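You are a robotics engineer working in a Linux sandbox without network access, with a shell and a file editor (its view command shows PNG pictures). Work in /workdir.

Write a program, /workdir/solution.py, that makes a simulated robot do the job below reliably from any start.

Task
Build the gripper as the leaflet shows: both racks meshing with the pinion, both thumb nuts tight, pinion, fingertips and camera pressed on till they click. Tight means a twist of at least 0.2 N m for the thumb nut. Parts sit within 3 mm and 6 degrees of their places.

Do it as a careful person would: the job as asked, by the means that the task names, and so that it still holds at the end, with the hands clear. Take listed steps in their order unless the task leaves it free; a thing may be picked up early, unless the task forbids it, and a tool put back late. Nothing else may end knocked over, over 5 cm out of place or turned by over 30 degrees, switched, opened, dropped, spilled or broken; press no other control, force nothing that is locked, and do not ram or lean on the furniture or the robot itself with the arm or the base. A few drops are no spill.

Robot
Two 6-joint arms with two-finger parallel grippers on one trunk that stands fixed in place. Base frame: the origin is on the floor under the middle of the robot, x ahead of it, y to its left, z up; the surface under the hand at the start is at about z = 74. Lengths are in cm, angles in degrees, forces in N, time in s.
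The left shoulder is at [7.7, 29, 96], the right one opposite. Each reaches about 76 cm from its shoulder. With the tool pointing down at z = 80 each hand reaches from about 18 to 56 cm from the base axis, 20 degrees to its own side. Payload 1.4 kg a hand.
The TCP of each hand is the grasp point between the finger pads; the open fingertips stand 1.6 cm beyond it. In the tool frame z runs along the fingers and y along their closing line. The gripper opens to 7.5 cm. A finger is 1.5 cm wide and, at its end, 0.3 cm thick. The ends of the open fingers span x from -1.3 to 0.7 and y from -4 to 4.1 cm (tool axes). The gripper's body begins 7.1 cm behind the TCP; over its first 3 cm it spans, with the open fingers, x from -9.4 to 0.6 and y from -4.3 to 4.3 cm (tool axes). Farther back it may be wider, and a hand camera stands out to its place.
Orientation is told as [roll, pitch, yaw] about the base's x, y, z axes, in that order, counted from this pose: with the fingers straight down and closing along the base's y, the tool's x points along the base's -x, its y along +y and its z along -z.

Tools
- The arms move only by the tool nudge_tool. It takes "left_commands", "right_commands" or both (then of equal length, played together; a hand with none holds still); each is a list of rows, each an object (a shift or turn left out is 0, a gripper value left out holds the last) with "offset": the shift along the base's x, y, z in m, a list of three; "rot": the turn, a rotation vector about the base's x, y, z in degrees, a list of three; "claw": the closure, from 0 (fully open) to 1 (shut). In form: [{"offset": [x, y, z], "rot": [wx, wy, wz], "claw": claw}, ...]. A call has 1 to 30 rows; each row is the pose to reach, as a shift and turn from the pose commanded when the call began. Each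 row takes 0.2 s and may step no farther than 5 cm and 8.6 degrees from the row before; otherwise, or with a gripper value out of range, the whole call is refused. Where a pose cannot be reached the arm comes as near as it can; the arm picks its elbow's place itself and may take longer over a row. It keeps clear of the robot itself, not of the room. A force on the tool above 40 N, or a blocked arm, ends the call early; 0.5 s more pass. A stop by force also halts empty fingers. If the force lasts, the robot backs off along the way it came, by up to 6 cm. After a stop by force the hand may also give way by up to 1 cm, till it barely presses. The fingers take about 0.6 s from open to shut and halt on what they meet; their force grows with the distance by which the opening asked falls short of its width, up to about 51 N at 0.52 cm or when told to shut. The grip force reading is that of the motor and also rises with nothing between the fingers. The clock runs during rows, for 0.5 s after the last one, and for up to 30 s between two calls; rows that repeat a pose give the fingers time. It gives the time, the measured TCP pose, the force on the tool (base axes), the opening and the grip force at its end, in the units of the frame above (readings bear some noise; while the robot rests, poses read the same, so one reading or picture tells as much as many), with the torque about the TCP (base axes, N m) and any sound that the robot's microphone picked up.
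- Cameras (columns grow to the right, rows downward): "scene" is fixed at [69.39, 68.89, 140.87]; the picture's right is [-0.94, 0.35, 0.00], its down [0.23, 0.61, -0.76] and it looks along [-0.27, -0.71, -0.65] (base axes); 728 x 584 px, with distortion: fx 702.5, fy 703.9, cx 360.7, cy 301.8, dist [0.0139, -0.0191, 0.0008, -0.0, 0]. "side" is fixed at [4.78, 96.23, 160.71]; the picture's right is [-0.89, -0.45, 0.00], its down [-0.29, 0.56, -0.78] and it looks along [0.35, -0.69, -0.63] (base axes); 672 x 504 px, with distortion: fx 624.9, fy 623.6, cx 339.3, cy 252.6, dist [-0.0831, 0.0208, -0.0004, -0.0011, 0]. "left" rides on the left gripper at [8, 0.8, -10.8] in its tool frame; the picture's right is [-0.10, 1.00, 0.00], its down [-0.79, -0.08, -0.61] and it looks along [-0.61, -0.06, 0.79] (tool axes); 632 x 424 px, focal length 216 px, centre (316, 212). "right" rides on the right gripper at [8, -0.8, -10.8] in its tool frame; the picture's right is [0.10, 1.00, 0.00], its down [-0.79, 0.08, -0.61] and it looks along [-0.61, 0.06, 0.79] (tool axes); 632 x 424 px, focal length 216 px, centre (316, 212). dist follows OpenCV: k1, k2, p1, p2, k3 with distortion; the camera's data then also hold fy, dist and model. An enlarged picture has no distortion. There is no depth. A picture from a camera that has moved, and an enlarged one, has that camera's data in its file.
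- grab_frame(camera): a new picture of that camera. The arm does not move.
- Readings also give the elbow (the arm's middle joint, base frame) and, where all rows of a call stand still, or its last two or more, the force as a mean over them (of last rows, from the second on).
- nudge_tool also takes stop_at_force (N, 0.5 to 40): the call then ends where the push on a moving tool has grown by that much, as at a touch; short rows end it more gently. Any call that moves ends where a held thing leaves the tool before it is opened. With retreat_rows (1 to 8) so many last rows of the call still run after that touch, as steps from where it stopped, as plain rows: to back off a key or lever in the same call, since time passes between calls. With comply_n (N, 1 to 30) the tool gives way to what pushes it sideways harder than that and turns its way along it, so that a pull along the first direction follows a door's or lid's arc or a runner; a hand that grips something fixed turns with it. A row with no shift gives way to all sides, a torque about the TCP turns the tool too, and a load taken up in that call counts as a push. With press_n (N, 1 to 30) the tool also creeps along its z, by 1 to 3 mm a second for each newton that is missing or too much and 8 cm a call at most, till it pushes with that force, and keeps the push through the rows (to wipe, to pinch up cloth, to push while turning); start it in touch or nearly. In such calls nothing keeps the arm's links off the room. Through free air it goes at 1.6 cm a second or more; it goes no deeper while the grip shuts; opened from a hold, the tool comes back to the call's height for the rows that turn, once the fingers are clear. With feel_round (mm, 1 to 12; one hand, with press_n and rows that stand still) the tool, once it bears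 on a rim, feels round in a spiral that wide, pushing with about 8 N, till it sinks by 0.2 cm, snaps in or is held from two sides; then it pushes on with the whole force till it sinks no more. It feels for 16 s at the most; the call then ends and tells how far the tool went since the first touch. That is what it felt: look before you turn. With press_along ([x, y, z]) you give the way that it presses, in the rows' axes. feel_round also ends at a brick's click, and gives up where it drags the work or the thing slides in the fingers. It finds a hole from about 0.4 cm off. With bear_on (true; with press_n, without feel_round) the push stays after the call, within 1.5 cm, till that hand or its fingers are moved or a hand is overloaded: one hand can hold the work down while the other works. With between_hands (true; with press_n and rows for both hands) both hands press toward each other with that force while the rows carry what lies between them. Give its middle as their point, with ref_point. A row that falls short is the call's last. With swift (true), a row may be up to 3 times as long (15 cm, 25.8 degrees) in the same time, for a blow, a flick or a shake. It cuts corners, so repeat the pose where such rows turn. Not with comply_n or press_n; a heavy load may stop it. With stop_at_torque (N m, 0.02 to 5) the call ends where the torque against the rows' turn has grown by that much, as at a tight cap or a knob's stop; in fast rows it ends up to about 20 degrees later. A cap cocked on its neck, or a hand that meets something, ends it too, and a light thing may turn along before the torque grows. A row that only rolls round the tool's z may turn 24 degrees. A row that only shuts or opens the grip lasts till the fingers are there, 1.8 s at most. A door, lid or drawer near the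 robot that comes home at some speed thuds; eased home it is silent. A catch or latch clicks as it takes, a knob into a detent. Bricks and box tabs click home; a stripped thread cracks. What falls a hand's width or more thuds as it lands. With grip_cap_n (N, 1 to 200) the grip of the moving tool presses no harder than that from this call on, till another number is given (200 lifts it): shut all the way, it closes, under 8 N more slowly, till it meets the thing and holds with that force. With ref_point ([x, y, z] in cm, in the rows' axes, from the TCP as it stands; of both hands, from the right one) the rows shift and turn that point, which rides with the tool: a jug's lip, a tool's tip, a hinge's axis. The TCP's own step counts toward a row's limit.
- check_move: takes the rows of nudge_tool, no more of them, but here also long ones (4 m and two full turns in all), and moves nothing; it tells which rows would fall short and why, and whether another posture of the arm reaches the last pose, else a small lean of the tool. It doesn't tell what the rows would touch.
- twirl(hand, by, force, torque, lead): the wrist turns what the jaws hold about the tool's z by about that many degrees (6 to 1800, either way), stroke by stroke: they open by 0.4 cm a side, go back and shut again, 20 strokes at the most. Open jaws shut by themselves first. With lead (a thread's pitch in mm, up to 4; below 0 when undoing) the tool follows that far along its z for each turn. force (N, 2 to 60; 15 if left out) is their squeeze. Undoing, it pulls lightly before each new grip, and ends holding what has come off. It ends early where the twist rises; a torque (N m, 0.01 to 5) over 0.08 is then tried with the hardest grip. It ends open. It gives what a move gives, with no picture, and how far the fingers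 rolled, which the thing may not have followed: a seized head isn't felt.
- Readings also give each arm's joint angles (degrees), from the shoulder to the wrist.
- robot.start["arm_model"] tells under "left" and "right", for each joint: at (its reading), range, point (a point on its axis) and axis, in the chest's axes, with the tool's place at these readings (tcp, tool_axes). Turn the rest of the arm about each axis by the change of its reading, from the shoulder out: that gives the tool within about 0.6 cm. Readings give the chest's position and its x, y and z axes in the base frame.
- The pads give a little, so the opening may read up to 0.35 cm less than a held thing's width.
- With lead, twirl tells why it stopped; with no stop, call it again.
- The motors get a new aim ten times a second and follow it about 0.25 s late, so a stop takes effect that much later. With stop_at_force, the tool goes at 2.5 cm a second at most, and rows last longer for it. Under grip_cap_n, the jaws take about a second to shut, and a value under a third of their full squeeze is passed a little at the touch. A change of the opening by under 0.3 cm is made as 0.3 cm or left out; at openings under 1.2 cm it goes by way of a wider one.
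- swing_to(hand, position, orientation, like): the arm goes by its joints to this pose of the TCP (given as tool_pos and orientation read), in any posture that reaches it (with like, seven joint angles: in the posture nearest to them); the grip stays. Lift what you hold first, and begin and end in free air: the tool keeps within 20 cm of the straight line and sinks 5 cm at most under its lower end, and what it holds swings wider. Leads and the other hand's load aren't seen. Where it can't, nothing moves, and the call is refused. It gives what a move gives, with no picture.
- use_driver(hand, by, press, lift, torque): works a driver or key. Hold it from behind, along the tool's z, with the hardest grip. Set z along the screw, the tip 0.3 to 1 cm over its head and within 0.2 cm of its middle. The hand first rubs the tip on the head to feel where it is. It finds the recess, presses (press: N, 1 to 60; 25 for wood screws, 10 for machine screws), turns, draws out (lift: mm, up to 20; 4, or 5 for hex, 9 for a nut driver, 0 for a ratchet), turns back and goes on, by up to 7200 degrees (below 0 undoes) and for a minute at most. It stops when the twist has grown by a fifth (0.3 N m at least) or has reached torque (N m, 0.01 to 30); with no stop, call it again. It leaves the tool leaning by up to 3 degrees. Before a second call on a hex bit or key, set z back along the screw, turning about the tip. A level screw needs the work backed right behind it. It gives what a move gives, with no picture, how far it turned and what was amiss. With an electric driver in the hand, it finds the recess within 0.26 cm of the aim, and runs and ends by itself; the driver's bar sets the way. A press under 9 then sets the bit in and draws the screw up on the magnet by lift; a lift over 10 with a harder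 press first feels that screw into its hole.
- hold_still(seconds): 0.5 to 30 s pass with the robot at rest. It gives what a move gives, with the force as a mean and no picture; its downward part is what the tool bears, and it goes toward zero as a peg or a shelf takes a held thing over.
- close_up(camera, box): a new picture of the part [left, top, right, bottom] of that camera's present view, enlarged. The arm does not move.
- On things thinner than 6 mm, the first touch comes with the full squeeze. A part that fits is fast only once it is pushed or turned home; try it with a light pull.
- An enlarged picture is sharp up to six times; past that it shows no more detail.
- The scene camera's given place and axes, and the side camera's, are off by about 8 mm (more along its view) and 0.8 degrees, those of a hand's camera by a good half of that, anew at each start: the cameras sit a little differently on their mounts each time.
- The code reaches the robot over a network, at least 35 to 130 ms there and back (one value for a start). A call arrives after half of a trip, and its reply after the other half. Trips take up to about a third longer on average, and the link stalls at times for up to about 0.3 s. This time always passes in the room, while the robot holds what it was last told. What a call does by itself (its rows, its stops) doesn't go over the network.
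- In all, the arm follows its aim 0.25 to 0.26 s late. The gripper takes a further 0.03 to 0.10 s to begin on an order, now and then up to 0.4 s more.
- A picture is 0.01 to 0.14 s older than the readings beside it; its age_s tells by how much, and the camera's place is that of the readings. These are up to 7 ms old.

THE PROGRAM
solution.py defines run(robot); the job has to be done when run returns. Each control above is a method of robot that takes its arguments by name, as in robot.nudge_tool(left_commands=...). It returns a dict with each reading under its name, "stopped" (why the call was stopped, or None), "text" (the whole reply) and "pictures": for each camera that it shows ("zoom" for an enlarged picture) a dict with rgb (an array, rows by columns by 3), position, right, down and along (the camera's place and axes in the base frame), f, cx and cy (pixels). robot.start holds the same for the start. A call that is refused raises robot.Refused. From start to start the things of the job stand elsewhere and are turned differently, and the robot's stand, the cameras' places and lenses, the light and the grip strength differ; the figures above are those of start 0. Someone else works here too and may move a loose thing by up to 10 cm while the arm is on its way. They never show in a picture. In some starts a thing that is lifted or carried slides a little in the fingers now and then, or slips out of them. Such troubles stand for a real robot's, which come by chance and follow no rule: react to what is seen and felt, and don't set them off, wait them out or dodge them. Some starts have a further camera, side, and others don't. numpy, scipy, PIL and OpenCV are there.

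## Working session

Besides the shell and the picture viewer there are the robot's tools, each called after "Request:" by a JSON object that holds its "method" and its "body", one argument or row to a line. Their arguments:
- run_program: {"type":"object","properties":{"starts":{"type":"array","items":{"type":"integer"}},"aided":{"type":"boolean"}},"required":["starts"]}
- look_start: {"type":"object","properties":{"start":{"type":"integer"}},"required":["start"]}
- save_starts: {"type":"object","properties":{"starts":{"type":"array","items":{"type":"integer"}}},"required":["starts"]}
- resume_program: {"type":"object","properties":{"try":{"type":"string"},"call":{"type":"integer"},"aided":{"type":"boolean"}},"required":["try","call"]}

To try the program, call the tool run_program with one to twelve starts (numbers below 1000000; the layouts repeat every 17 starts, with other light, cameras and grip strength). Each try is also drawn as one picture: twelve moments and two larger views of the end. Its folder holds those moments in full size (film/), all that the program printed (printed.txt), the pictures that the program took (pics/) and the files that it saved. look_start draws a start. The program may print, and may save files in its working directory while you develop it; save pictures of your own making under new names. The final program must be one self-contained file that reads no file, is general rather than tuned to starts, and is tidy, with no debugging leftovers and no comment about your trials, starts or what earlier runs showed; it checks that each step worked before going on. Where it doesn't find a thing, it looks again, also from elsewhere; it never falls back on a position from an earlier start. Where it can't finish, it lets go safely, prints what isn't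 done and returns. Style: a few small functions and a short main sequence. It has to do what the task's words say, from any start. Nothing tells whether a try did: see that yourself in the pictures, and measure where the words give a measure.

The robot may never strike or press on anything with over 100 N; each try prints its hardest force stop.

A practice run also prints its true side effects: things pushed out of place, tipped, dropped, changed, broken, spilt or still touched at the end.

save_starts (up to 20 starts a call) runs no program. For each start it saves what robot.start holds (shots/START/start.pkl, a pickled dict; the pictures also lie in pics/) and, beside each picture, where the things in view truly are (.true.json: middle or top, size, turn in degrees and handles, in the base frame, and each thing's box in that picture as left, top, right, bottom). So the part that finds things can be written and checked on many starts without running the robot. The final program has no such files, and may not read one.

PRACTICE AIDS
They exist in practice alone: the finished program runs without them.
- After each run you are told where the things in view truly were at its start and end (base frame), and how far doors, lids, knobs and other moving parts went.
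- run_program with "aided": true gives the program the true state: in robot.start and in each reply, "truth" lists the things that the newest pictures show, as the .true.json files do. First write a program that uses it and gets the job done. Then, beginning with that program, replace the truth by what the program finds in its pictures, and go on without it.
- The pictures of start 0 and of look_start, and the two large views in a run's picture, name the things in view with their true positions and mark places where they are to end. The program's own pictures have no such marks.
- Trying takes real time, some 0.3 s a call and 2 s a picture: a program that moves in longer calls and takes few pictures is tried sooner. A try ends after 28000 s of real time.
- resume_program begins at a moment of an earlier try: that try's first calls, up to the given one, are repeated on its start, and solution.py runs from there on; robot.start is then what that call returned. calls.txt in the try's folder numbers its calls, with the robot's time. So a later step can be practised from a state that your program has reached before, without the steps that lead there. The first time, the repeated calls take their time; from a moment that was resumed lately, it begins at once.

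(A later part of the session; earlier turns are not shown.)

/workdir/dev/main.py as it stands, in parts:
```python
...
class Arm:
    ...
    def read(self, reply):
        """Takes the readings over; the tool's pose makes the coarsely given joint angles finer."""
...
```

Request:
{"method": "run_program", "body": {
  "starts": [25,26,27,28,29,30,31,32],
  "aided": true
}}

```text
start 25: the program ran to its end; ended at 2941 s after 2070 calls; force stops 2, the hardest at 40 N; side effects: none; picture: runs/037_start25/film.png
truly, at the start (base frame, cm): gripper body middle [37.3, 6.3, 77.8], turned 4.0 degrees; servo middle [27.2, 42.0, 76.2], turned -148.0 degrees; ball bearing middle [36.4, 27.1, 75.5], turned -89.0 degrees; cover plate middle [34.9, -5.3, 75.7], turned -28.0 degrees; gear rack middle [44.6, 34.1, 76.4], turned 119.0 degrees; black spacer middle [43.9, 28.3, 75.1], turned 85.0 degrees; gripper finger middle [49.1, 19.6, 77.0], turned 173.0 degrees; gear rack middle [30.6, 17.2, 76.4], turned -115.0 degrees; black spacer middle [59.5, 41.2, 75.1], turned 173.0 degrees; gripper finger middle [31.1, -16.3, 77.0], turned -160.0 degrees; brass pinion middle [44.2, 20.6, 74.9], turned -44.0 degrees; thumb nut middle [49.9, -26.1, 74.6], turned 84.0 degrees; rubber fingertip middle [34.8, -27.2, 74.7], turned -103.0 degrees; thumb nut middle [53.1, -8.0, 74.6], turned 50.0 degrees; rubber fingertip middle [47.8, -13.4, 74.7], turned 111.0 degrees; wrist camera middle [38.6, 17.4, 74.8], turned 110.0 degrees
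truly, at the end (base frame, cm): gripper body middle [38.8, 7.8, 77.8], turned 20.0 degrees; servo middle [39.4, 9.1, 76.7], turned 21.0 degrees; ball bearing middle [38.5, 8.7, 79.7], turned -75.0 degrees; cover plate middle [38.5, 8.7, 79.8], turned 21.0 degrees; gear rack middle [37.4, 10.2, 79.1], turned 20.0 degrees; black spacer middle [43.4, 10.5, 78.3], turned 105.0 degrees; gripper finger middle [40.9, 8.7, 83.2], turned -159.0 degrees; gear rack middle [39.5, 7.3, 79.1], turned -159.0 degrees; black spacer middle [33.6, 6.9, 78.3], turned 147.0 degrees; gripper finger middle [36.0, 8.8, 83.2], turned 20.0 degrees; brass pinion middle [38.5, 8.7, 79.3], turned -25.0 degrees; thumb nut middle [33.6, 6.9, 80.8], turned 131.0 degrees; rubber fingertip middle [36.3, 8.0, 85.4], turned -160.0 degrees; thumb nut middle [43.4, 10.5, 80.8], turned 115.0 degrees; rubber fingertip middle [40.6, 9.5, 85.4], turned -159.0 degrees; wrist camera middle [39.9, 5.0, 77.4], turned 20.0 degrees
built 15 cpu 347

start 26: the program ran to its end; ended at 4119 s after 2812 calls; force stops 4, the hardest at 40 N; side effects: none; picture: runs/037_start26/film.png
truly, at the start (base frame, cm): gripper body middle [45.5, 14.4, 77.8], turned -66.0 degrees; servo middle [55.7, 9.8, 76.2], turned 82.0 degrees; ball bearing middle [28.3, 25.4, 75.5], turned -97.0 degrees; cover plate middle [50.8, -3.9, 75.7], turned 11.0 degrees; gear rack middle [59.8, 44.0, 76.4], turned -14.0 degrees; black spacer middle [49.9, 40.7, 75.1], turned 94.0 degrees; gripper finger middle [52.8, -12.9, 77.0], turned -50.0 degrees; gear rack middle [34.8, 43.3, 76.4], turned -109.0 degrees; black spacer middle [43.6, 25.1, 75.1], turned 40.0 degrees; gripper finger middle [63.6, 8.4, 77.0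], turned 155.0 degrees; brass pinion middle [29.9, 37.5, 74.9], turned 115.0 degrees; thumb nut middle [39.2, -21.8, 74.6], turned 129.0 degrees; rubber fingertip middle [34.2, 29.1, 74.7], turned -159.0 degrees; thumb nut middle [35.7, 22.8, 74.6], turned -27.0 degrees; rubber fingertip middle [32.9, 1.7, 74.7], turned -91.0 degrees; wrist camera middle [49.4, 36.1, 74.8], turned 179.0 degrees
truly, at the end (base frame, cm): gripper body middle [34.0, 10.4, 77.8], turned 143.0 degrees; servo middle [32.6, 10.2, 76.7], turned 142.0 degrees; ball bearing middle [33.4, 9.6, 79.7], turned 59.0 degrees; cover plate middle [33.5, 9.6, 79.8], turned 144.0 degrees; gear rack middle [32.7, 8.0, 79.1], turned 143.0 degrees; black spacer middle [37.6, 6.5, 78.3], turned 59.0 degrees; gripper finger middle [34.6, 7.7, 83.2], turned 144.0 degrees; gear rack middle [34.1, 11.2, 79.1], turned -37.0 degrees; black spacer middle [29.2, 12.7, 78.3], turned -86.0 degrees; gripper finger middle [32.1, 11.7, 83.2], turned -40.0 degrees; brass pinion middle [33.4, 9.6, 79.3], turned -38.0 degrees; thumb nut middle [37.6, 6.5, 80.8], turned 110.0 degrees; rubber fingertip middle [31.6, 11.0, 85.4], turned -40.0 degrees; thumb nut middle [29.3, 12.7, 80.8], turned 17.0 degrees; rubber fingertip middle [35.1, 8.4, 85.4], turned -37.0 degrees; wrist camera middle [41.1, 21.9, 75.6], turned -1.0 degrees
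Not done, since the body is not where it was: camera
built 14 cpu 519

start 27: the program ran to its end; ended at 2705 s after 1652 calls; force stops 2, the hardest at 40 N; side effects: none; picture: runs/037_start27/film.png
truly, at the start (base frame, cm): gripper body middle [32.2, 25.4, 77.8], turned -71.0 degrees; servo middle [50.3, 50.8, 76.2], turned -139.0 degrees; ball bearing middle [22.8, 31.1, 75.5], turned -110.0 degrees; cover plate middle [40.3, 3.6, 75.7], turned 6.0 degrees; gear rack middle [28.6, 49.4, 76.4], turned 83.0 degrees; black spacer middle [24.1, 57.7, 75.1], turned -144.0 degrees; gripper finger middle [57.6, 2.6, 77.0], turned -30.0 degrees; gear rack middle [48.4, 31.2, 76.4], turned 40.0 degrees; black spacer middle [17.6, 16.0, 75.1], turned -112.0 degrees; gripper finger middle [29.5, 4.5, 77.0], turned 173.0 degrees; brass pinion middle [22.4, 11.6, 74.9], turned 79.0 degrees; thumb nut middle [38.7, 14.8, 74.6], turned 175.0 degrees; rubber fingertip middle [20.3, -1.3, 74.7], turned 109.0 degrees; thumb nut middle [55.1, -2.6, 74.6], turned 112.0 degrees; rubber fingertip middle [24.5, -4.1, 74.7], turned -149.0 degrees; wrist camera middle [46.1, 41.3, 74.8], turned 98.0 degrees
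truly, at the end (base frame, cm): gripper body middle [36.8, -7.7, 77.8], turned 20.0 degrees; servo middle [37.4, -6.5, 76.7], turned 20.0 degrees; ball bearing middle [36.4, -6.8, 79.7], turned -141.0 degrees; cover plate middle [36.4, -6.8, 79.8], turned 20.0 degrees; gear rack middle [35.4, -5.3, 79.1], turned 21.0 degrees; black spacer middle [31.5, -8.6, 78.3], turned 93.0 degrees; gripper finger middle [34.1, -6.8, 83.2], turned 21.0 degrees; gear rack middle [37.3, -8.3, 79.1], turned -159.0 degrees; black spacer middle [41.3, -5.0, 78.3], turned -19.0 degrees; gripper finger middle [38.7, -6.9, 83.2], turned -158.0 degrees; brass pinion middle [36.4, -6.8, 79.3], turned 65.0 degrees; thumb nut middle [31.6, -8.6, 80.8], turned 144.0 degrees; rubber fingertip middle [20.3, -1.3, 74.7], turned 108.0 degrees; thumb nut middle [41.3, -5.0, 80.8], turned 17.0 degrees; rubber fingertip middle [38.4, -6.2, 85.4], turned 22.0 degrees; wrist camera middle [46.1, 41.3, 74.8], turned 98.0 degrees
Not done, since there is no way to bring the tip to its seat: tip, camera
built 13 cpu 238

start 28: the program ran to its end; ended at 4279 s after 2934 calls; force stops 2, the hardest at 40 N; side effects: none; picture: runs/037_start28/film.png
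truly, at the start (base frame, cm): gripper body middle [60.9, 4.2, 77.8], turned 1.0 degrees; servo middle [67.4, -5.6, 76.2], turned -29.0 degrees; ball bearing middle [50.0, 13.0, 75.5], turned -61.0 degrees; cover plate middle [52.6, -15.1, 75.7], turned 35.0 degrees; gear rack middle [35.8, 13.9, 76.4], turned 40.0 degrees; black spacer middle [50.0, 17.9, 75.1], turned 148.0 degrees; gripper finger middle [40.7, -35.9, 77.0], turned -144.0 degrees; gear rack middle [52.0, 30.3, 76.4], turned 16.0 degrees; black spacer middle [36.7, 26.6, 75.1], turned 67.0 degrees; gripper finger middle [67.4, -24.3, 77.0], turned -116.0 degrees; brass pinion middle [45.4, 7.3, 74.9], turned 170.0 degrees; thumb nut middle [62.9, -41.4, 74.6], turned 105.0 degrees; rubber fingertip middle [45.0, -28.4, 74.7], turned -149.0 degrees; thumb nut middle [32.3, -15.3, 74.6], turned 88.0 degrees; rubber fingertip middle [48.3, 2.4, 74.7], turned -108.0 degrees; wrist camera middle [40.4, -9.9, 74.8], turned -3.0 degrees
truly, at the end (base frame, cm): gripper body middle [34.7, 2.1, 77.8], turned 70.0 degrees; servo middle [34.1, 3.4, 76.7], turned 70.0 degrees; ball bearing middle [33.8, 2.4, 79.7], turned -38.0 degrees; cover plate middle [33.7, 2.5, 79.8], turned 71.0 degrees; gear rack middle [35.4, 2.2, 79.1], turned -110.0 degrees; black spacer middle [35.5, 7.4, 78.3], turned -56.0 degrees; gripper finger middle [35.2, 4.3, 83.2], turned -110.0 degrees; gear rack middle [32.1, 3.0, 79.1], turned 70.0 degrees; gripper finger middle [32.3, 1.0, 83.2], turned 70.0 degrees; brass pinion middle [33.7, 2.4, 79.3], turned -155.0 degrees; thumb nut middle [32.0, -2.4, 80.8], turned -50.0 degrees; rubber fingertip middle [33.1, 0.8, 85.4], turned -109.0 degrees; thumb nut middle [35.5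, 7.4, 80.8], turned -120.0 degrees; rubber fingertip middle [34.4, 4.5, 85.4], turned -109.0 degrees; wrist camera middle [37.5, 1.1, 77.4], turned 70.0 degrees
built 15 cpu 547

start 29: the program ran to its end; ended at 1790 s after 1630 calls; force stops 1, the hardest at 40 N; side effects: none; picture: runs/037_start29/film.png
truly, at the start (base frame, cm): gripper body middle [47.0, 14.3, 77.8], turned -103.0 degrees; servo middle [50.1, 3.0, 76.2], turned 3.0 degrees; ball bearing middle [51.3, 26.4, 75.5], turned -129.0 degrees; cover plate middle [43.2, -4.7, 75.7], turned 15.0 degrees; gear rack middle [63.5, 27.2, 76.4], turned -146.0 degrees; black spacer middle [45.6, 26.7, 75.1], turned -96.0 degrees; gripper finger middle [60.4, -16.2, 77.0], turned -115.0 degrees; gear rack middle [52.6, 41.1, 76.4], turned 88.0 degrees; black spacer middle [64.2, 38.0, 75.1], turned -102.0 degrees; gripper finger middle [57.0, 9.1, 77.0], turned 75.0 degrees; brass pinion middle [34.8, 35.4, 74.9], turned -8.0 degrees; thumb nut middle [54.3, -4.8, 74.6], turned -159.0 degrees; rubber fingertip middle [29.7, -14.6, 74.7], turned 62.0 degrees; thumb nut middle [38.1, 19.7, 74.6], turned -83.0 degrees; rubber fingertip middle [61.9, -24.5, 74.7], turned -132.0 degrees; wrist camera middle [29.1, 16.7, 74.8], turned 65.0 degrees
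truly, at the end (base frame, cm): gripper body middle [37.1, 6.3, 77.8], turned 19.0 degrees; servo middle [37.7, 7.5, 76.7], turned 19.0 degrees; ball bearing middle [36.8, 7.1, 79.7], turned -118.0 degrees; cover plate middle [43.2, -4.7, 75.7], turned 15.0 degrees; gear rack middle [37.7, 5.7, 79.1], turned -161.0 degrees; black spacer middle [41.7, 8.9, 78.3], turned -77.0 degrees; gripper finger middle [60.4, -16.2, 77.0], turned -115.0 degrees; gear rack middle [35.4, 8.5, 79.1], turned 20.0 degrees; black spacer middle [35.4, 14.1, 75.1], turned 126.0 degrees; gripper finger middle [57.0, 9.1, 77.0], turned 75.0 degrees; brass pinion middle [36.8, 7.2, 79.3], turned -4.0 degrees; thumb nut middle [54.3, -4.8, 74.6], turned -159.0 degrees; rubber fingertip middle [29.7, -14.6, 74.7], turned 62.0 degrees; thumb nut middle [38.1, 19.7, 74.6], turned -83.0 degrees; rubber fingertip middle [61.9, -24.5, 74.7], turned -132.0 degrees; wrist camera middle [29.1, 16.7, 74.8], turned 65.0 degrees
Not done, since the spacer does not go home: spacer, cover, nut, nut, finger, finger, tip, tip, camera
built 6 cpu 226

start 30: the program ran to its end; ended at 2844 s after 1715 calls; force stops 3, the hardest at 40 N; side effects: none; picture: runs/037_start30/film.png
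truly, at the start (base frame, cm): gripper body middle [53.5, 33.5, 77.8], turned 110.0 degrees; servo middle [25.5, 25.1, 76.2], turned 70.0 degrees; ball bearing middle [39.8, 21.7, 75.5], turned -77.0 degrees; cover plate middle [47.8, -6.3, 75.7], turned -31.0 degrees; gear rack middle [46.3, 15.4, 76.4], turned -87.0 degrees; black spacer middle [27.5, 40.2, 75.1], turned 74.0 degrees; gripper finger middle [44.5, -21.6, 77.0], turned -172.0 degrees; gear rack middle [31.3, 29.6, 76.4], turned -94.0 degrees; black spacer middle [34.8, 16.1, 75.1], turned -83.0 degrees; gripper finger middle [36.5, -27.0, 77.0], turned 78.0 degrees; brass pinion middle [48.5, 3.6, 74.9], turned 6.0 degrees; thumb nut middle [31.4, 3.9, 74.6], turned -174.0 degrees; rubber fingertip middle [29.2, -23.2, 74.7], turned 151.0 degrees; thumb nut middle [36.1, 8.0, 74.6], turned 99.0 degrees; rubber fingertip middle [25.6, -9.1, 74.7], turned -152.0 degrees; wrist camera middle [22.0, 4.2, 74.8], turned 40.0 degrees
truly, at the end (base frame, cm): gripper body middle [33.8, -9.9, 77.8], turned 146.0 degrees; servo middle [32.4, -10.2, 76.7], turned 147.0 degrees; ball bearing middle [33.2, -10.7, 79.7], turned -97.0 degrees; cover plate middle [33.2, -10.7, 79.8], turned 147.0 degrees; gear rack middle [33.8, -9.0, 79.1], turned -33.0 degrees; black spacer middle [37.6, -13.6, 78.3], turned 104.0 degrees; gripper finger middle [31.8, -8.8, 83.2], turned -34.0 degrees; gear rack middle [32.6, -12.4, 79.1], turned 147.0 degrees; black spacer middle [29.0, -7.9, 78.3], turned -87.0 degrees; gripper finger middle [34.5, -12.7, 83.2], turned 146.0 degrees; brass pinion middle [33.2, -10.7, 79.3], turned 12.0 degrees; thumb nut middle [28.9, -7.9, 80.8], turned 33.0 degrees; rubber fingertip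 middle [29.2, -23.2, 74.7], turned 151.0 degrees; thumb nut middle [37.6, -13.6, 80.8], turned 160.0 degrees; rubber fingertip middle [24.9, -9.2, 74.7], turned -165.0 degrees; wrist camera middle [22.0, 4.2, 74.8], turned 40.0 degrees
Not done, since there is no way to bring the tip to its seat: tip, tip, camera
built 12 cpu 243

start 31: the program ran to its end; ended at 3111 s after 2134 calls; force stops 3, the hardest at 40 N; side effects: none; picture: runs/037_start31/film.png
truly, at the start (base frame, cm): gripper body middle [49.6, 21.1, 77.8], turned -97.0 degrees; servo middle [62.0, 17.7, 76.2], turned 172.0 degrees; ball bearing middle [33.5, 28.4, 75.5], turned -87.0 degrees; cover plate middle [48.7, 8.9, 75.7], turned -1.0 degrees; gear rack middle [58.5, 39.6, 76.4], turned -168.0 degrees; black spacer middle [47.3, 52.2, 75.1], turned 34.0 degrees; gripper finger middle [67.8, -8.8, 77.0], turned 169.0 degrees; gear rack middle [36.3, 43.5, 76.4], turned 22.0 degrees; black spacer middle [36.5, 34.2, 75.1], turned 104.0 degrees; gripper finger middle [55.8, -2.8, 77.0], turned -23.0 degrees; brass pinion middle [41.3, 23.5, 74.9], turned -145.0 degrees; thumb nut middle [32.2, 15.4, 74.6], turned -11.0 degrees; rubber fingertip middle [62.9, 1.7, 74.7], turned -107.0 degrees; thumb nut middle [59.7, 27.3, 74.6], turned -57.0 degrees; rubber fingertip middle [43.6, -15.6, 74.7], turned -32.0 degrees; wrist camera middle [43.1, 47.9, 74.8], turned 57.0 degrees
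truly, at the end (base frame, cm): gripper body middle [34.4, 2.2, 77.8], turned 116.0 degrees; servo middle [33.0, 2.7, 76.7], turned 116.0 degrees; ball bearing middle [33.5, 1.8, 79.7], turned 113.0 degrees; cover plate middle [33.5, 1.8, 79.8], turned -64.0 degrees; gear rack middle [32.1, 0.8, 79.1], turned 115.0 degrees; black spacer middle [35.8, -2.8, 78.3], turned -19.0 degrees; gripper finger middle [33.6, -0.5, 83.2], turned 116.0 degrees; gear rack middle [34.9, 3.0, 79.1], turned -65.0 degrees; black spacer middle [31.3, 6.6, 78.3], turned -46.0 degrees; gripper finger middle [33.4, 4.2, 83.2], turned -64.0 degrees; brass pinion middle [33.5, 1.8, 79.3], turned 26.0 degrees; thumb nut middle [31.3, 6.5, 80.8], turned 179.0 degrees; rubber fingertip middle [34.4, -0.1, 85.4], turned -65.0 degrees; thumb nut middle [35.8, -2.9, 80.8], turned 148.0 degrees; rubber fingertip middle [32.6, 3.8, 85.4], turned -64.0 degrees; wrist camera middle [37.1, 3.5, 77.4], turned -68.0 degrees
built 15 cpu 307

start 32: the program ran to its end; ended at 2506 s after 1648 calls; force stops 2, the hardest at 40 N; side effects: none; picture: runs/037_start32/film.png
truly, at the start (base frame, cm): gripper body middle [56.9, 15.0, 77.8], turned 0.0 degrees; servo middle [59.2, 23.8, 76.2], turned -37.0 degrees; ball bearing middle [37.8, 31.1, 75.5], turned -107.0 degrees; cover plate middle [62.1, 3.2, 75.7], turned 14.0 degrees; gear rack middle [34.5, 25.0, 76.4], turned -172.0 degrees; black spacer middle [66.2, 30.2, 75.1], turned -98.0 degrees; gripper finger middle [57.5, -21.2, 77.0], turned 57.0 degrees; gear rack middle [47.8, 25.5, 76.4], turned 27.0 degrees; black spacer middle [35.8, 36.2, 75.1], turned -138.0 degrees; gripper finger middle [56.2, -8.3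, 77.0], turned 98.0 degrees; brass pinion middle [32.8, 6.3, 74.9], turned 44.0 degrees; thumb nut middle [38.4, 13.3, 74.6], turned 24.0 degrees; rubber fingertip middle [43.1, 0.6, 74.7], turned 102.0 degrees; thumb nut middle [48.2, -9.7, 74.6], turned 166.0 degrees; rubber fingertip middle [49.7, -18.3, 74.7], turned 95.0 degrees; wrist camera middle [44.1, 36.3, 74.8], turned 74.0 degrees
truly, at the end (base frame, cm): gripper body middle [32.3, -5.6, 77.8], turned 83.0 degrees; servo middle [31.5, -4.5, 76.7], turned 84.0 degrees; ball bearing middle [31.4, -5.5, 79.7], turned 112.0 degrees; cover plate middle [31.4, -5.4, 79.8], turned 83.0 degrees; gear rack middle [33.1, -5.2, 79.1], turned -96.0 degrees; black spacer middle [30.8, -10.7, 78.3], turned 179.0 degrees; gripper finger middle [30.2, -7.6, 83.2], turned 84.0 degrees; gear rack middle [29.6, -5.8, 79.1], turned 83.0 degrees; black spacer middle [32.0, -0.3, 78.3], turned 73.0 degrees; gripper finger middle [32.5, -3.3, 83.2], turned -96.0 degrees; brass pinion middle [31.4, -5.5, 79.3], turned -118.0 degrees; thumb nut middle [32.0, -0.3, 80.8], turned 162.0 degrees; rubber fingertip middle [31.6, -3.2, 85.4], turned -96.0 degrees; thumb nut middle [30.8, -10.6, 80.8], turned 77.0 degrees; rubber fingertip middle [31.0, -7.7, 85.4], turned -96.0 degrees; wrist camera middle [35.3, -5.9, 77.4], turned -97.0 degrees
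built 15 cpu 213
```

```bash
cd /workdir && cat > dev/st2.py <<'E'
import sys,glob,re,collections
for f in sorted(sum((glob.glob(f'/workdir/runs/{a}_*/log.txt') for a in sys.argv[1:]),[])):
    L=open(f).read().split('\n');out=[];name='';n=0;mv=0
    for i,l in enumerate(L):
        if l.startswith('=='): name=l.split()[1];n=0;mv+=1
        if l.startswith('line_up 0'): n+=1
        if l.startswith('TRUE'): out.append(f'{name[:3]}{n}'+(f'/{mv}' if mv>1 else ''));mv=0;n=0
        if l.startswith('STEP 1 '): mv=0
        if l.startswith('TROUBLE'):
            t=re.sub(r'the |arm was |stopped in row \d+ \(\w+ hand\): |\(readings.*measured one|; commanded.*one| t [\dN].*','',re.sub('the ','',l[8:]))
            out.append(f'\n    !{name}{n}: {t[:90]}\n   ');n=0
    print(f.split('/')[-2],' '.join(out).replace('\n    \n','\n'))
E
python3 dev/st2.py 037
```

```text
037_start25 ser1/2 pin1 bea1 rac1 rac1 spa1 spa1 cov1 nut1 
    !nut0: left stopped: force on tool passed its limit at 40 N  call 646
    nut1 
    !nut0: body is not where it was call 905
    !nut0: left stopped: force on tool passed its limit at 40 N  call 923
    fin1 
    !finger7: finger does not go home call 1458
    fin1/2 tip1/3 tip1/2 cam7/3
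037_start26 
    !servo1: right stopped: out of reach call 163
    ser1/3 pin1 bea1 rac1 rac1 spa1 spa1 cov1 nut1 
    !nut0: left stopped: force on tool passed its limit at 40 N  call 736
    !nut0: body is not where it was call 768
    nut2 
    !nut0: left stopped: force on tool passed its limit at 40 N  call 1172
    fin1/2 fin1/2 
    !tip0: left stopped: force on tool passed its limit at 40 N  call 1580
    tip1/4 tip1/3 
    !camera4: left arm cannot reach call 1982
    !camera0: left stopped: force on tool passed its limit at 40 N  call 1987
    !camera1: body is not where it was call 2050
    !camera7: camera does not go home call 2328
    !camera1: body is not where it was call 2431
    !camera7: camera does not go home call 2705
    !camera1: body is not where it was call 2801
   
037_start27 ser1/2 
    !pinion0: left stopped: held thing left tool call 201
    pin1/2 bea2 rac1/2 rac1 spa2/2 spa1 
    !cover0: right stopped: held thing left tool call 680
    cov1/2 nut1 nut1 
    !nut0: right stopped: force on tool passed its limit at 40 N  call 1193
    !nut0: right stopped: force on tool passed its limit at 40 N  call 1233
    !finger0: finger is not where it was call 1299
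    fin1/4 fin1/2 tip2/2 
    !tip0: there is no way to bring tip to its seat call 1633
    !tip0: there is no way to bring tip to its seat call 1640
    !tip0: there is no way to bring tip to its seat call 1642
    !tip0: there is no way to bring tip to its seat call 1644
    !tip0: there is no way to bring tip to its seat call 1646
    !tip0: there is no way to bring tip to its seat call 1648
    !tip0: there is no way to bring tip to its seat call 1650
   
037_start28 ser1/2 pin1 bea1 rac2 
    !rack1: left stopped: out of reach call 419
    rac2/2 
    !spacer0: spacer is not where it was call 609
    spa1/2 spa1 cov1 nut1 
    !nut0: left stopped: force on tool passed its limit at 40 N  call 911
    nut1 fin1 
    !finger0: finger is not in hand call 1435
    fin1/3 tip1/3 tip1/2 
    !camera0: right stopped: force on tool passed its limit at 40 N  call 1743
    !camera7: camera does not go home call 2031
    !camera1: body is not where it was call 2126
    !camera1: body is not where it was call 2226
    !camera1: camera sits askew in hand call 2314
    !camera7: camera does not go home call 2623
    cam7/15
037_start29 ser1 pin1 bea1 rac1 rac2 spa1 
    !spacer0: spacer is not where it was call 545
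    !spacer0: spacer is not where it was call 557
    !spacer0: left stopped: force on tool passed its limit at 40 N  call 558
    !spacer7: spacer does not go home call 981
    !spacer7: spacer does not go home call 1290
    !spacer0: spacer is not in hand call 1336
    !spacer5: spacer does not go home call 1618
   
037_start30 
    !servo0: left stopped: held thing left tool call 131
    !servo1: right stopped: out of reach call 214
    ser1/5 pin1 bea1 rac1 
    !rack0: left arm cannot reach call 471
    rac2/3 spa1 spa1/2 
    !cover0: right stopped: held thing left tool call 838
    cov1/2 nut1 nut1 
    !nut0: right stopped: force on tool passed its limit at 40 N  call 1230
    !nut0: right stopped: force on tool passed its limit at 40 N  call 1280
    !nut0: body is not where it was call 1311
    !nut0: right stopped: force on tool passed its limit at 40 N  call 1329
    fin1 fin1 
    !finger0: there is no way to bring tip to its seat call 1696
    !finger0: there is no way to bring tip to its seat call 1703
    !finger0: there is no way to bring tip to its seat call 1705
    !finger0: there is no way to bring tip to its seat call 1707
    !finger0: there is no way to bring tip to its seat call 1709
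    !finger0: there is no way to bring tip to its seat call 1711
    !finger0: there is no way to bring tip to its seat call 1713
   
037_start31 ser1 pin1 bea1 rac1 rac1 spa1 spa1 cov1 nut1 
    !nut0: left stopped: force on tool passed its limit at 40 N  call 819
    !nut0: left stopped: force on tool passed its limit at 40 N  call 914
    !nut1: left stopped: out of reach call 1049
    nut1/2 
    !nut0: right stopped: force on tool passed its limit at 40 N  call 1167
    fin1/2 fin3/2 tip1/2 tip3/3 cam4/3
037_start32 ser1/2 pin1 bea1 rac1 rac1 spa1 spa1 cov1 nut1 
    !nut0: right stopped: force on tool passed its limit at 40 N  call 645
    nut2 
    !nut0: right stopped: force on tool passed its limit at 40 N  call 1025
    fin1/2 
    !finger0: right arm cannot reach call 1290
    fin1/2 tip1/3 tip1/3 cam1/3
```

```bash
cd /workdir && for s in 25 32; do awk '/^== nut/{on=1} /^== finger/{on=0} on' runs/037_start$s/log.txt | grep -E "^(nut|stroke|TROUBLE|#|body again|TRUE)" | sed -E 's/\(-?5\.[0-9]+ -?[0-9.]+ foot/(/g; s/top [0-9.]+ //g; s/tilt //g; s/; the commanded.*//' | cut -c1-175 | paste -sd'\n' | awk '/^nut/{printf "%s | ",$0;next}{print}' | head -48; echo; done
```

```text
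TRUE ( 6.8 yaw 108 0) body [37.3, 6.3, 77.8] 4.0
nut 0 6.75 False 0 | stroke 180 177.85 None [-0.17, 0.08, 0.08] [2.3, -1.4, 17.2] ( 6.7 yaw -69 0) body [37.3, 6.3, 77.8] 4.0
#646 stopped: stopped in row 2 (left hand): the force on the tool passed its limit at 40 N (the readings are from after the stop)
TROUBLE the left arm was stopped: stopped in row 2 (left hand): the force on the tool passed its limit at 40 N (the readings are from after the stop)
nut 0 6.7 False 0 | stroke 180 177.82 None [-0.42, -0.11, 0.05] [2.1, -1.0, 17.8] ( 6.7 yaw 114 0) body [37.3, 6.3, 77.8] 4.0
nut 1 6.7 False 0 | stroke 180 178.32 None [-0.19, 0.28, 0.08] [4.2, -0.9, 17.4] ( 6.6 yaw -60 0) body [37.3, 6.5, 77.8] 5.0
nut 2 6.68 False 0 | stroke 180 178.04 None [-0.38, 0.03, 0.09] [1.7, 0.1, 18.3] ( 6.6 yaw 123 0) body [37.3, 6.6, 77.8] 6.0
nut 3 6.64 False 0 | stroke 180 178.07 None [-0.32, 0.01, 0.06] [2.5, -1.0, 17.4] ( 6.5 yaw -55 0) body [37.3, 6.7, 77.8] 6.0
nut 4 6.62 False 0 | stroke 180 178.64 None [-0.27, -0.06, 0.07] [2.8, -1.5, 18.1] ( 6.5 yaw 125 0) body [37.2, 6.8, 77.8] 7.0
nut 5 6.57 False 0 | stroke 180 178.45 None [-0.33, -0.02, 0.06] [1.9, -0.5, 18.6] ( 6.4 yaw -55 0) body [37.2, 6.8, 77.8] 8.0
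nut 6 6.54 False 0 | stroke 180 178.18 None [-0.34, 0.05, 0.11] [2.5, -0.7, 18.0] ( 6.4 yaw 124 0) body [37.1, 6.9, 77.8] 9.0
nut 7 6.49 False 0 | stroke 180 178.25 None [-0.23, -0.14, 0.1] [2.2, -1.1, 18.0] ( 6.3 yaw -56 0) body [37.1, 7.0, 77.8] 9.0
nut 8 6.45 False 0 | #748 stopped: stopped in row 13 (left hand): the torque grew by the amount asked
stroke 180 66.55 True [-0.17, -0.04, -0.16] [2.8, -0.5, 0.4] ( 6.3 yaw -124 0) body [37.0, 7.1, 77.8] 10.0
nut 9 6.41 True 0 | stroke 40 35.09 None [0.21, 0.15, 0.15] [-1.3, 1.1, 15.5] ( 6.3 yaw -158 0) body [37.0, 7.2, 77.8] 10.0
nut 10 6.36 False 0 | stroke 180 175.12 None [-0.13, 0.16, 0.13] [3.5, -2.1, 17.8] ( 6.3 yaw 27 0) body [37.0, 7.2, 77.8] 11.0
nut 11 6.33 False 0 | stroke 180 175.12 None [-0.13, 0.05, 0.07] [2.7, -2.0, 18.7] ( 6.2 yaw -146 0) body [36.9, 7.3, 77.8] 11.0
nut 12 6.27 False 0 | #792 stopped: stopped in row 21 (left hand): the torque grew by the amount asked
stroke 180 116.73 True [-0.02, 0.02, -0.24] [-0.4, 1.2, 1.6] ( 6.2 yaw 95 0) body [36.9, 7.3, 77.8] 12.0
nut 13 6.24 True 0 | #803 stopped: stopped in row 6 (left hand): the torque grew by the amount asked
stroke 40 0.4 True [0.14, -0.2, -0.05] [1.2, -0.8, 1.0] ( 6.2 yaw 93 0) body [36.8, 7.4, 77.8] 13.0
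TRUE ( 6.8 yaw -132 0) ( 6.2 yaw 94 0) body [36.8, 7.4, 77.8] 13.0
nut 0 6.79 False 0 | stroke 180 177.77 None [-0.06, -0.1, 0.08] [0.5, -2.9, 17.8] ( 6.7 yaw 73 0) ( 6.2 yaw 94 0) body [36.9, 7.4, 77.8] 13.0
nut 1 6.79 False 0 | stroke 180 177.73 None [-0.04, -0.16, 0.08] [1.0, -3.6, 18.0] ( 6.7 yaw -73 0) ( 6.2 yaw 94 0) body [36.9, 7.3, 77.8] 14.0
nut 2 6.8 False 0 | stroke 180 177.43 None [0.1, -0.05, 0.05] [4.4, -4.2, -2.0] ( 6.7 yaw 21 0) ( 6.2 yaw 94 0) body [36.7, 7.2, 77.8] 15.0
body again 0.73 [26.9 -5.7 0.6 0.2 0.0 11.4]
TROUBLE the body is not where it was call 905 t None
nut 0 6.81 False 0 | stroke 180 177.49 None [-0.03, 0.13, 0.08] [1.5, -2.5, 19.2] ( 6.7 yaw -174 0) ( 6.2 yaw 94 0) body [39.7, 6.8, 77.8] 24.0
#923 stopped: stopped in row 2 (left hand): the force on the tool passed its limit at 40 N (the readings are from after the stop)
TROUBLE the left arm was stopped: stopped in row 2 (left hand): the force on the tool passed its limit at 40 N (the readings are from after the stop)
nut 0 6.79 False 0 | stroke 180 178.41 None [-0.3, 0.03, 0.09] [2.7, -1.8, 18.5] ( 6.6 yaw 5 0) ( 6.2 yaw 94 0) body [39.6, 6.8, 77.8] 24.0
nut 1 6.76 False 0 | stroke 180 178.3 None [-0.12, 0.08, 0.1] [2.1, -2.0, 18.2] ( 6.6 yaw -175 0) ( 6.2 yaw 94 0) body [39.6, 6.8, 77.8] 24.0
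nut 2 6.73 False 0 | stroke 180 177.96 None [-0.28, -0.17, 0.06] [1.0, -2.2, 17.7] ( 6.5 yaw 9 0) ( 6.2 yaw 94 0) body [39.5, 6.9, 77.8] 23.0
nut 3 6.69 False 0 | stroke 180 178.15 None [-0.32, 0.02, 0.08] [1.8, -1.0, 18.2] ( 6.5 yaw -171 0) ( 6.2 yaw 94 0) body [39.5, 6.9, 77.8] 23.0
nut 4 6.65 False 0 | stroke 180 178.1 None [-0.26, 0.14, 0.09] [3.2, -1.7, 17.4] ( 6.4 yaw 15 0) ( 6.2 yaw 94 0) body [39.5, 7.0, 77.8] 22.0
nut 5 6.61 False 0 | stroke 180 177.97 None [-0.31, 0.19, 0.08] [2.9, -1.1, 17.7] ( 6.4 yaw -163 0) ( 6.2 yaw 94 0) body [39.4, 7.0, 77.8] 22.0
nut 6 6.58 False 0 | stroke 180 178.48 None [-0.33, 0.15, 0.04] [2.4, -1.1, 18.1] ( 6.3 yaw 19 0) ( 6.2 yaw 94 0) body [39.4, 7.1, 77.8] 21.0
nut 7 6.54 False 0 | stroke 180 177.48 None [-0.31, 0.1, 0.16] [2.4, -0.8, 19.6] ( 6.3 yaw -158 0) ( 6.2 yaw 94 0) body [39.3, 7.1, 77.8] 21.0
nut 8 6.51 False 0 | stroke 180 177.68 None [-0.52, -0.21, 0.17] [1.6, -0.8, 19.4] ( 6.2 yaw 26 0) ( 6.2 yaw 95 0) body [39.3, 7.2, 77.8] 20.0
nut 9 6.47 False 0 | #1034 stopped: stopped in row 29 (left hand): the torque grew by the amount asked
stroke 180 175.96 True [0.22, 0.14, -0.27] [-2.2, 2.3, 0.2] ( 6.2 yaw -148 0) ( 6.2 yaw 95 0) body [39.2, 7.2, 77.8] 19.0
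nut 10 6.43 True 0 | stroke 40 32.47 None [0.37, 0.07, 0.21] [-0.8, 1.1, 16.2] ( 6.2 yaw 178 0) ( 6.2 yaw 95 0) body [39.1, 7.4, 77.8] 19.0
nut 11 6.39 False 0 | #1056 stopped: stopped in row 9 (left hand): the torque grew by the amount asked
stroke 180 35.66 True [-0.18, 0.08, -0.17] [3.8, -0.2, 1.4] ( 6.2 yaw 139 0) ( 6.2 yaw 94 0) body [39.0, 7.5, 77.8] 19.0
nut 12 6.35 True 0 | #1067 stopped: stopped in row 7 (left hand): the torque grew by the amount asked
stroke 40 -1.16 True [0.0, -0.21, -0.06] [1.5, -1.1, 1.1] ( 6.2 yaw 140 0) ( 6.2 yaw 94 0) body [38.9, 7.6, 77.8] 19.0
nut 13 6.31 True 0 | #1078 stopped: stopped in row 11 (left hand): the torque grew by the amount asked
stroke 40 8.4 True [-0.06, -0.21, 0.03] [0.9, 0.0, 0.7] ( 6.2 yaw 141 0) ( 6.2 yaw 95 0) body [38.9, 7.6, 77.8] 18.0

TRUE ( 6.8 yaw 158 0) body [34.1, -4.7, 77.8] 82.0
nut 0 6.77 False 0 | stroke 180 178.06 None [-0.3, 0.02, 0.08] [2.5, 2.6, 16.0] ( 6.7 yaw -21 0) body [34.1, -4.7, 77.8] 82.0
nut 1 6.75 False 0 | stroke 180 177.96 None [-0.16, -0.1, 0.09] [2.6, 1.5, 17.4] ( 6.7 yaw 163 0) body [34.0, -4.7, 77.8] 82.0
nut 2 6.72 False 0 | stroke 180 178.16 None [-0.37, -0.02, 0.07] [2.5, 3.1, 17.4] ( 6.6 yaw -12 0) body [34.0, -4.6, 77.8] 83.0
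#645 stopped: stopped in row 2 (right hand): the force on the tool passed its limit at 40 N (the readings are from after the stop)
TROUBLE the right arm was stopped: stopped in row 2 (right hand): the force on the tool passed its limit at 40 N (the readings are from after the stop)
nut 0 6.69 False 0 | stroke 180 178.45 None [-0.01, -0.07, 0.09] [1.3, 2.2, 18.2] ( 6.6 yaw 171 0) body [33.9, -4.7, 77.8] 83.0
nut 1 6.63 False 0 | stroke 180 178.78 None [-0.02, -0.07, 0.06] [1.9, 1.3, 16.2] ( 6.5 yaw -3 0) body [33.8, -4.7, 77.8] 84.0
nut 2 6.58 False 0 | stroke 180 177.86 None [-0.09, -0.19, 0.09] [1.5, 2.1, 18.0] ( 6.5 yaw -180 0) body [33.7, -4.7, 77.8] 85.0
nut 3 6.51 False 0 | stroke 180 178.02 None [-0.11, -0.12, 0.07] [1.6, 1.6, 17.7] ( 6.4 yaw 3 0) body [33.6, -4.7, 77.8] 86.0
nut 4 6.46 False 0 | stroke 180 178.56 None [-0.18, -0.07, 0.09] [2.5, 2.2, 16.2] ( 6.4 yaw -176 0) body [33.5, -4.7, 77.8] 86.0
nut 5 6.39 False 0 | stroke 180 178.14 None [-0.15, -0.07, 0.11] [2.1, 2.6, 17.5] ( 6.3 yaw 5 0) body [33.4, -4.7, 77.8] 87.0
nut 6 6.35 False 0 | stroke 180 177.61 None [-0.13, -0.07, 0.23] [1.9, 2.2, 17.3] ( 6.3 yaw -174 0) body [33.3, -4.7, 77.8] 87.0
nut 7 6.3 False 0 | #739 stopped: stopped in row 24 (right hand): the torque grew by the amount asked
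stroke 180 141.05 True [-0.35, -0.01, -0.13] [-3.1, -1.9, 0.6] ( 6.3 yaw 46 0) body [33.2, -4.7, 77.8] 88.0
nut 8 6.26 True 0 | stroke 40 34.82 None [-0.28, 0.44, 0.11] [-0.7, -1.1, 15.7] ( 6.2 yaw 11 0) body [33.2, -4.7, 77.8] 88.0
nut 9 6.23 False 1 | #761 stopped: stopped in row 18 (right hand): the torque grew by the amount asked
stroke 180 98.71 True [0.03, -0.15, -0.08] [-0.3, 0.4, 1.7] ( 6.2 yaw -90 0) body [33.1, -4.8, 77.8] 88.0
nut 10 6.2 True 2 | stroke 40 35.84 None [-0.26, 0.29, 0.1] [-1.7, -0.8, 15.4] ( 6.2 yaw -125 0) body [33.1, -4.8, 77.8] 89.0
nut 11 6.17 False 3 | #783 stopped: stopped in row 13 (right hand): the torque grew by the amount asked
stroke 180 64.34 True [-0.12, -0.2, -0.17] [0.1, 2.2, 1.0] ( 6.2 yaw 170 0) body [33.0, -4.8, 77.8] 89.0
nut 12 6.17 True 4 | stroke 40 33.74 None [-0.06, 0.04, 0.3] [-2.7, -3.3, 14.8] ( 6.2 yaw 147 0) body [33.0, -4.8, 77.8] 89.0
nut 13 6.16 False 5 | #805 stopped: stopped in row 5 (right hand): the torque grew by the amount asked
stroke 180 3.95 True [0.16, -0.2, -0.2] [2.7, 5.7, 1.6] ( 6.2 yaw 144 0) body [33.2, -4.8, 77.8] 90.0
nut 14 6.16 True 6 | stroke 40 33.23 None [-0.01, 0.14, 0.17] [-2.0, -3.7, 16.7] ( 6.2 yaw 110 0) body [33.2, -4.8, 77.8] 91.0
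nut 15 6.16 True 7 | stroke 40 32.66 None [-0.5, 0.5, 0.19] [-1.9, -2.5, 15.3] ( 6.2 yaw 77 0) body [33.2, -4.9, 77.8] 91.0
nut 16 6.15 True 8 | #838 stopped: stopped in row 6 (right hand): the torque grew by the amount asked
stroke 40 -2.17 True [0.13, -0.2, 0.03] [-0.1, -0.4, 1.4] ( 6.2 yaw 78 0) body [33.1, -4.8, 77.8] 92.0
TRUE ( 6.2 yaw 78 0) ( 6.8 yaw 15 0) body [32.9, -4.9, 77.8] 91.0
nut 0 6.76 False 0 | stroke 180 179.11 None [-0.07, 0.08, 0.12] [2.8, 0.7, 16.8] ( 6.2 yaw 78 0) ( 6.7 yaw -139 0) body [33.0, -4.9, 77.8] 92.0
nut 1 6.74 False 0 | stroke 180 179.57 None [0.09, 0.08, 0.1] [2.5, 1.7, 14.6] ( 6.2 yaw 78 0) ( 6.7 yaw -167 0) body [33.0, -5.0, 77.8] 91.0
nut 2 6.72 False 0 | stroke 180 178.27 None [0.2, 0.14, 0.08] [3.2, -0.9, 18.6] ( 6.2 yaw 78 0) ( 6.7 yaw 98 0) body [33.0, -5.0, 77.8] 91.0
nut 3 6.71 False 0 | stroke 180 177.87 None [-0.15, 0.15, 0.08] [2.4, 0.1, 18.5] ( 6.2 yaw 78 0) ( 6.7 yaw -73 0) body [32.9, -5.0, 77.8] 91.0
nut 4 6.69 False 0 | stroke 180 178.38 None [0.0, 0.2, 0.11] [2.7, 0.0, 18.8] ( 6.2 yaw 78 0) ( 6.6 yaw 111 0) body [32.9, -5.0, 77.8] 91.0
#1025 stopped: stopped in row 2 (right hand): the force on the tool passed its limit at 40 N (the readings are from after the stop)
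TROUBLE the right arm was stopped: stopped in row 2 (right hand): the force on the tool passed its limit at 40 N (the readings are from after the stop)
nut 0 6.67 False 0 | stroke 180 178.07 None [-0.05, -0.04, 0.07] [2.3, 4.2, 14.9] ( 6.2 yaw 79 0) ( 6.6 yaw 0 0) body [33.1, -4.9, 77.8] 92.0
nut 1 6.65 False 0 | stroke 180 178.39 None [-0.05, 0.15, 0.1] [3.2, 1.5, 18.0] ( 6.2 yaw 79 0) ( 6.5 yaw -167 0) body [32.9, -5.2, 77.8] 90.0
nut 2 6.63 False 0 | stroke 180 177.94 None [-0.16, 0.09, 0.08] [1.6, 1.3, 18.3] ( 6.2 yaw 78 0) ( 6.5 yaw 17 0) body [32.8, -5.2, 77.8] 90.0
nut 3 6.6 False 0 | stroke 180 179.08 None [-0.12, 0.1, 0.1] [2.4, 2.1, 17.9] ( 6.2 yaw 78 0) ( 6.4 yaw -162 0) body [32.7, -5.3, 77.8] 89.0
nut 4 6.58 False 0 | stroke 180 178.45 None [-0.01, 0.01, 0.12] [1.9, 1.1, 17.3] ( 6.2 yaw 78 0) ( 6.4 yaw 19 0) body [32.6, -5.3, 77.8] 89.0
nut 5 6.54 False 0 | stroke 180 178.22 None [-0.22, 0.07, 0.11] [1.8, 2.5, 17.2] ( 6.2 yaw 78 0) ( 6.3 yaw -157 0) body [32.5, -5.3, 77.8] 88.0
nut 6 6.52 False 0 | stroke 180 178.14 None [-0.04, -0.05, 0.09] [1.2, 0.6, 17.6] ( 6.2 yaw 79 0) ( 6.3 yaw 25 0) body [32.5, -5.4, 77.8] 87.0
nut 7 6.49 False 0 | stroke 180 178.28 None [-0.01, -0.08, 0.1] [0.9, 0.4, 17.8] ( 6.2 yaw 78 0) ( 6.2 yaw -153 0) body [32.5, -5.4, 77.8] 87.0
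nut 8 6.46 False 0 | stroke 180 177.59 None [-0.04, -0.05, 0.09] [2.4, 1.5, 17.6] ( 6.2 yaw 79 0) ( 6.2 yaw 35 0) body [32.4, -5.4, 77.8] 86.0
nut 9 6.43 False 0 | #1141 stopped: stopped in row 8 (right hand): the torque grew by the amount asked
stroke 180 38.96 True [-0.06, -0.09, -0.24] [0.1, 3.2, 2.0] ( 6.2 yaw 78 0) ( 6.2 yaw 3 0) body [32.3, -5.4, 77.8] 86.0
nut 10 6.4 True 0 | #1152 stopped: stopped in row 24 (right hand): the torque grew by the amount asked
```

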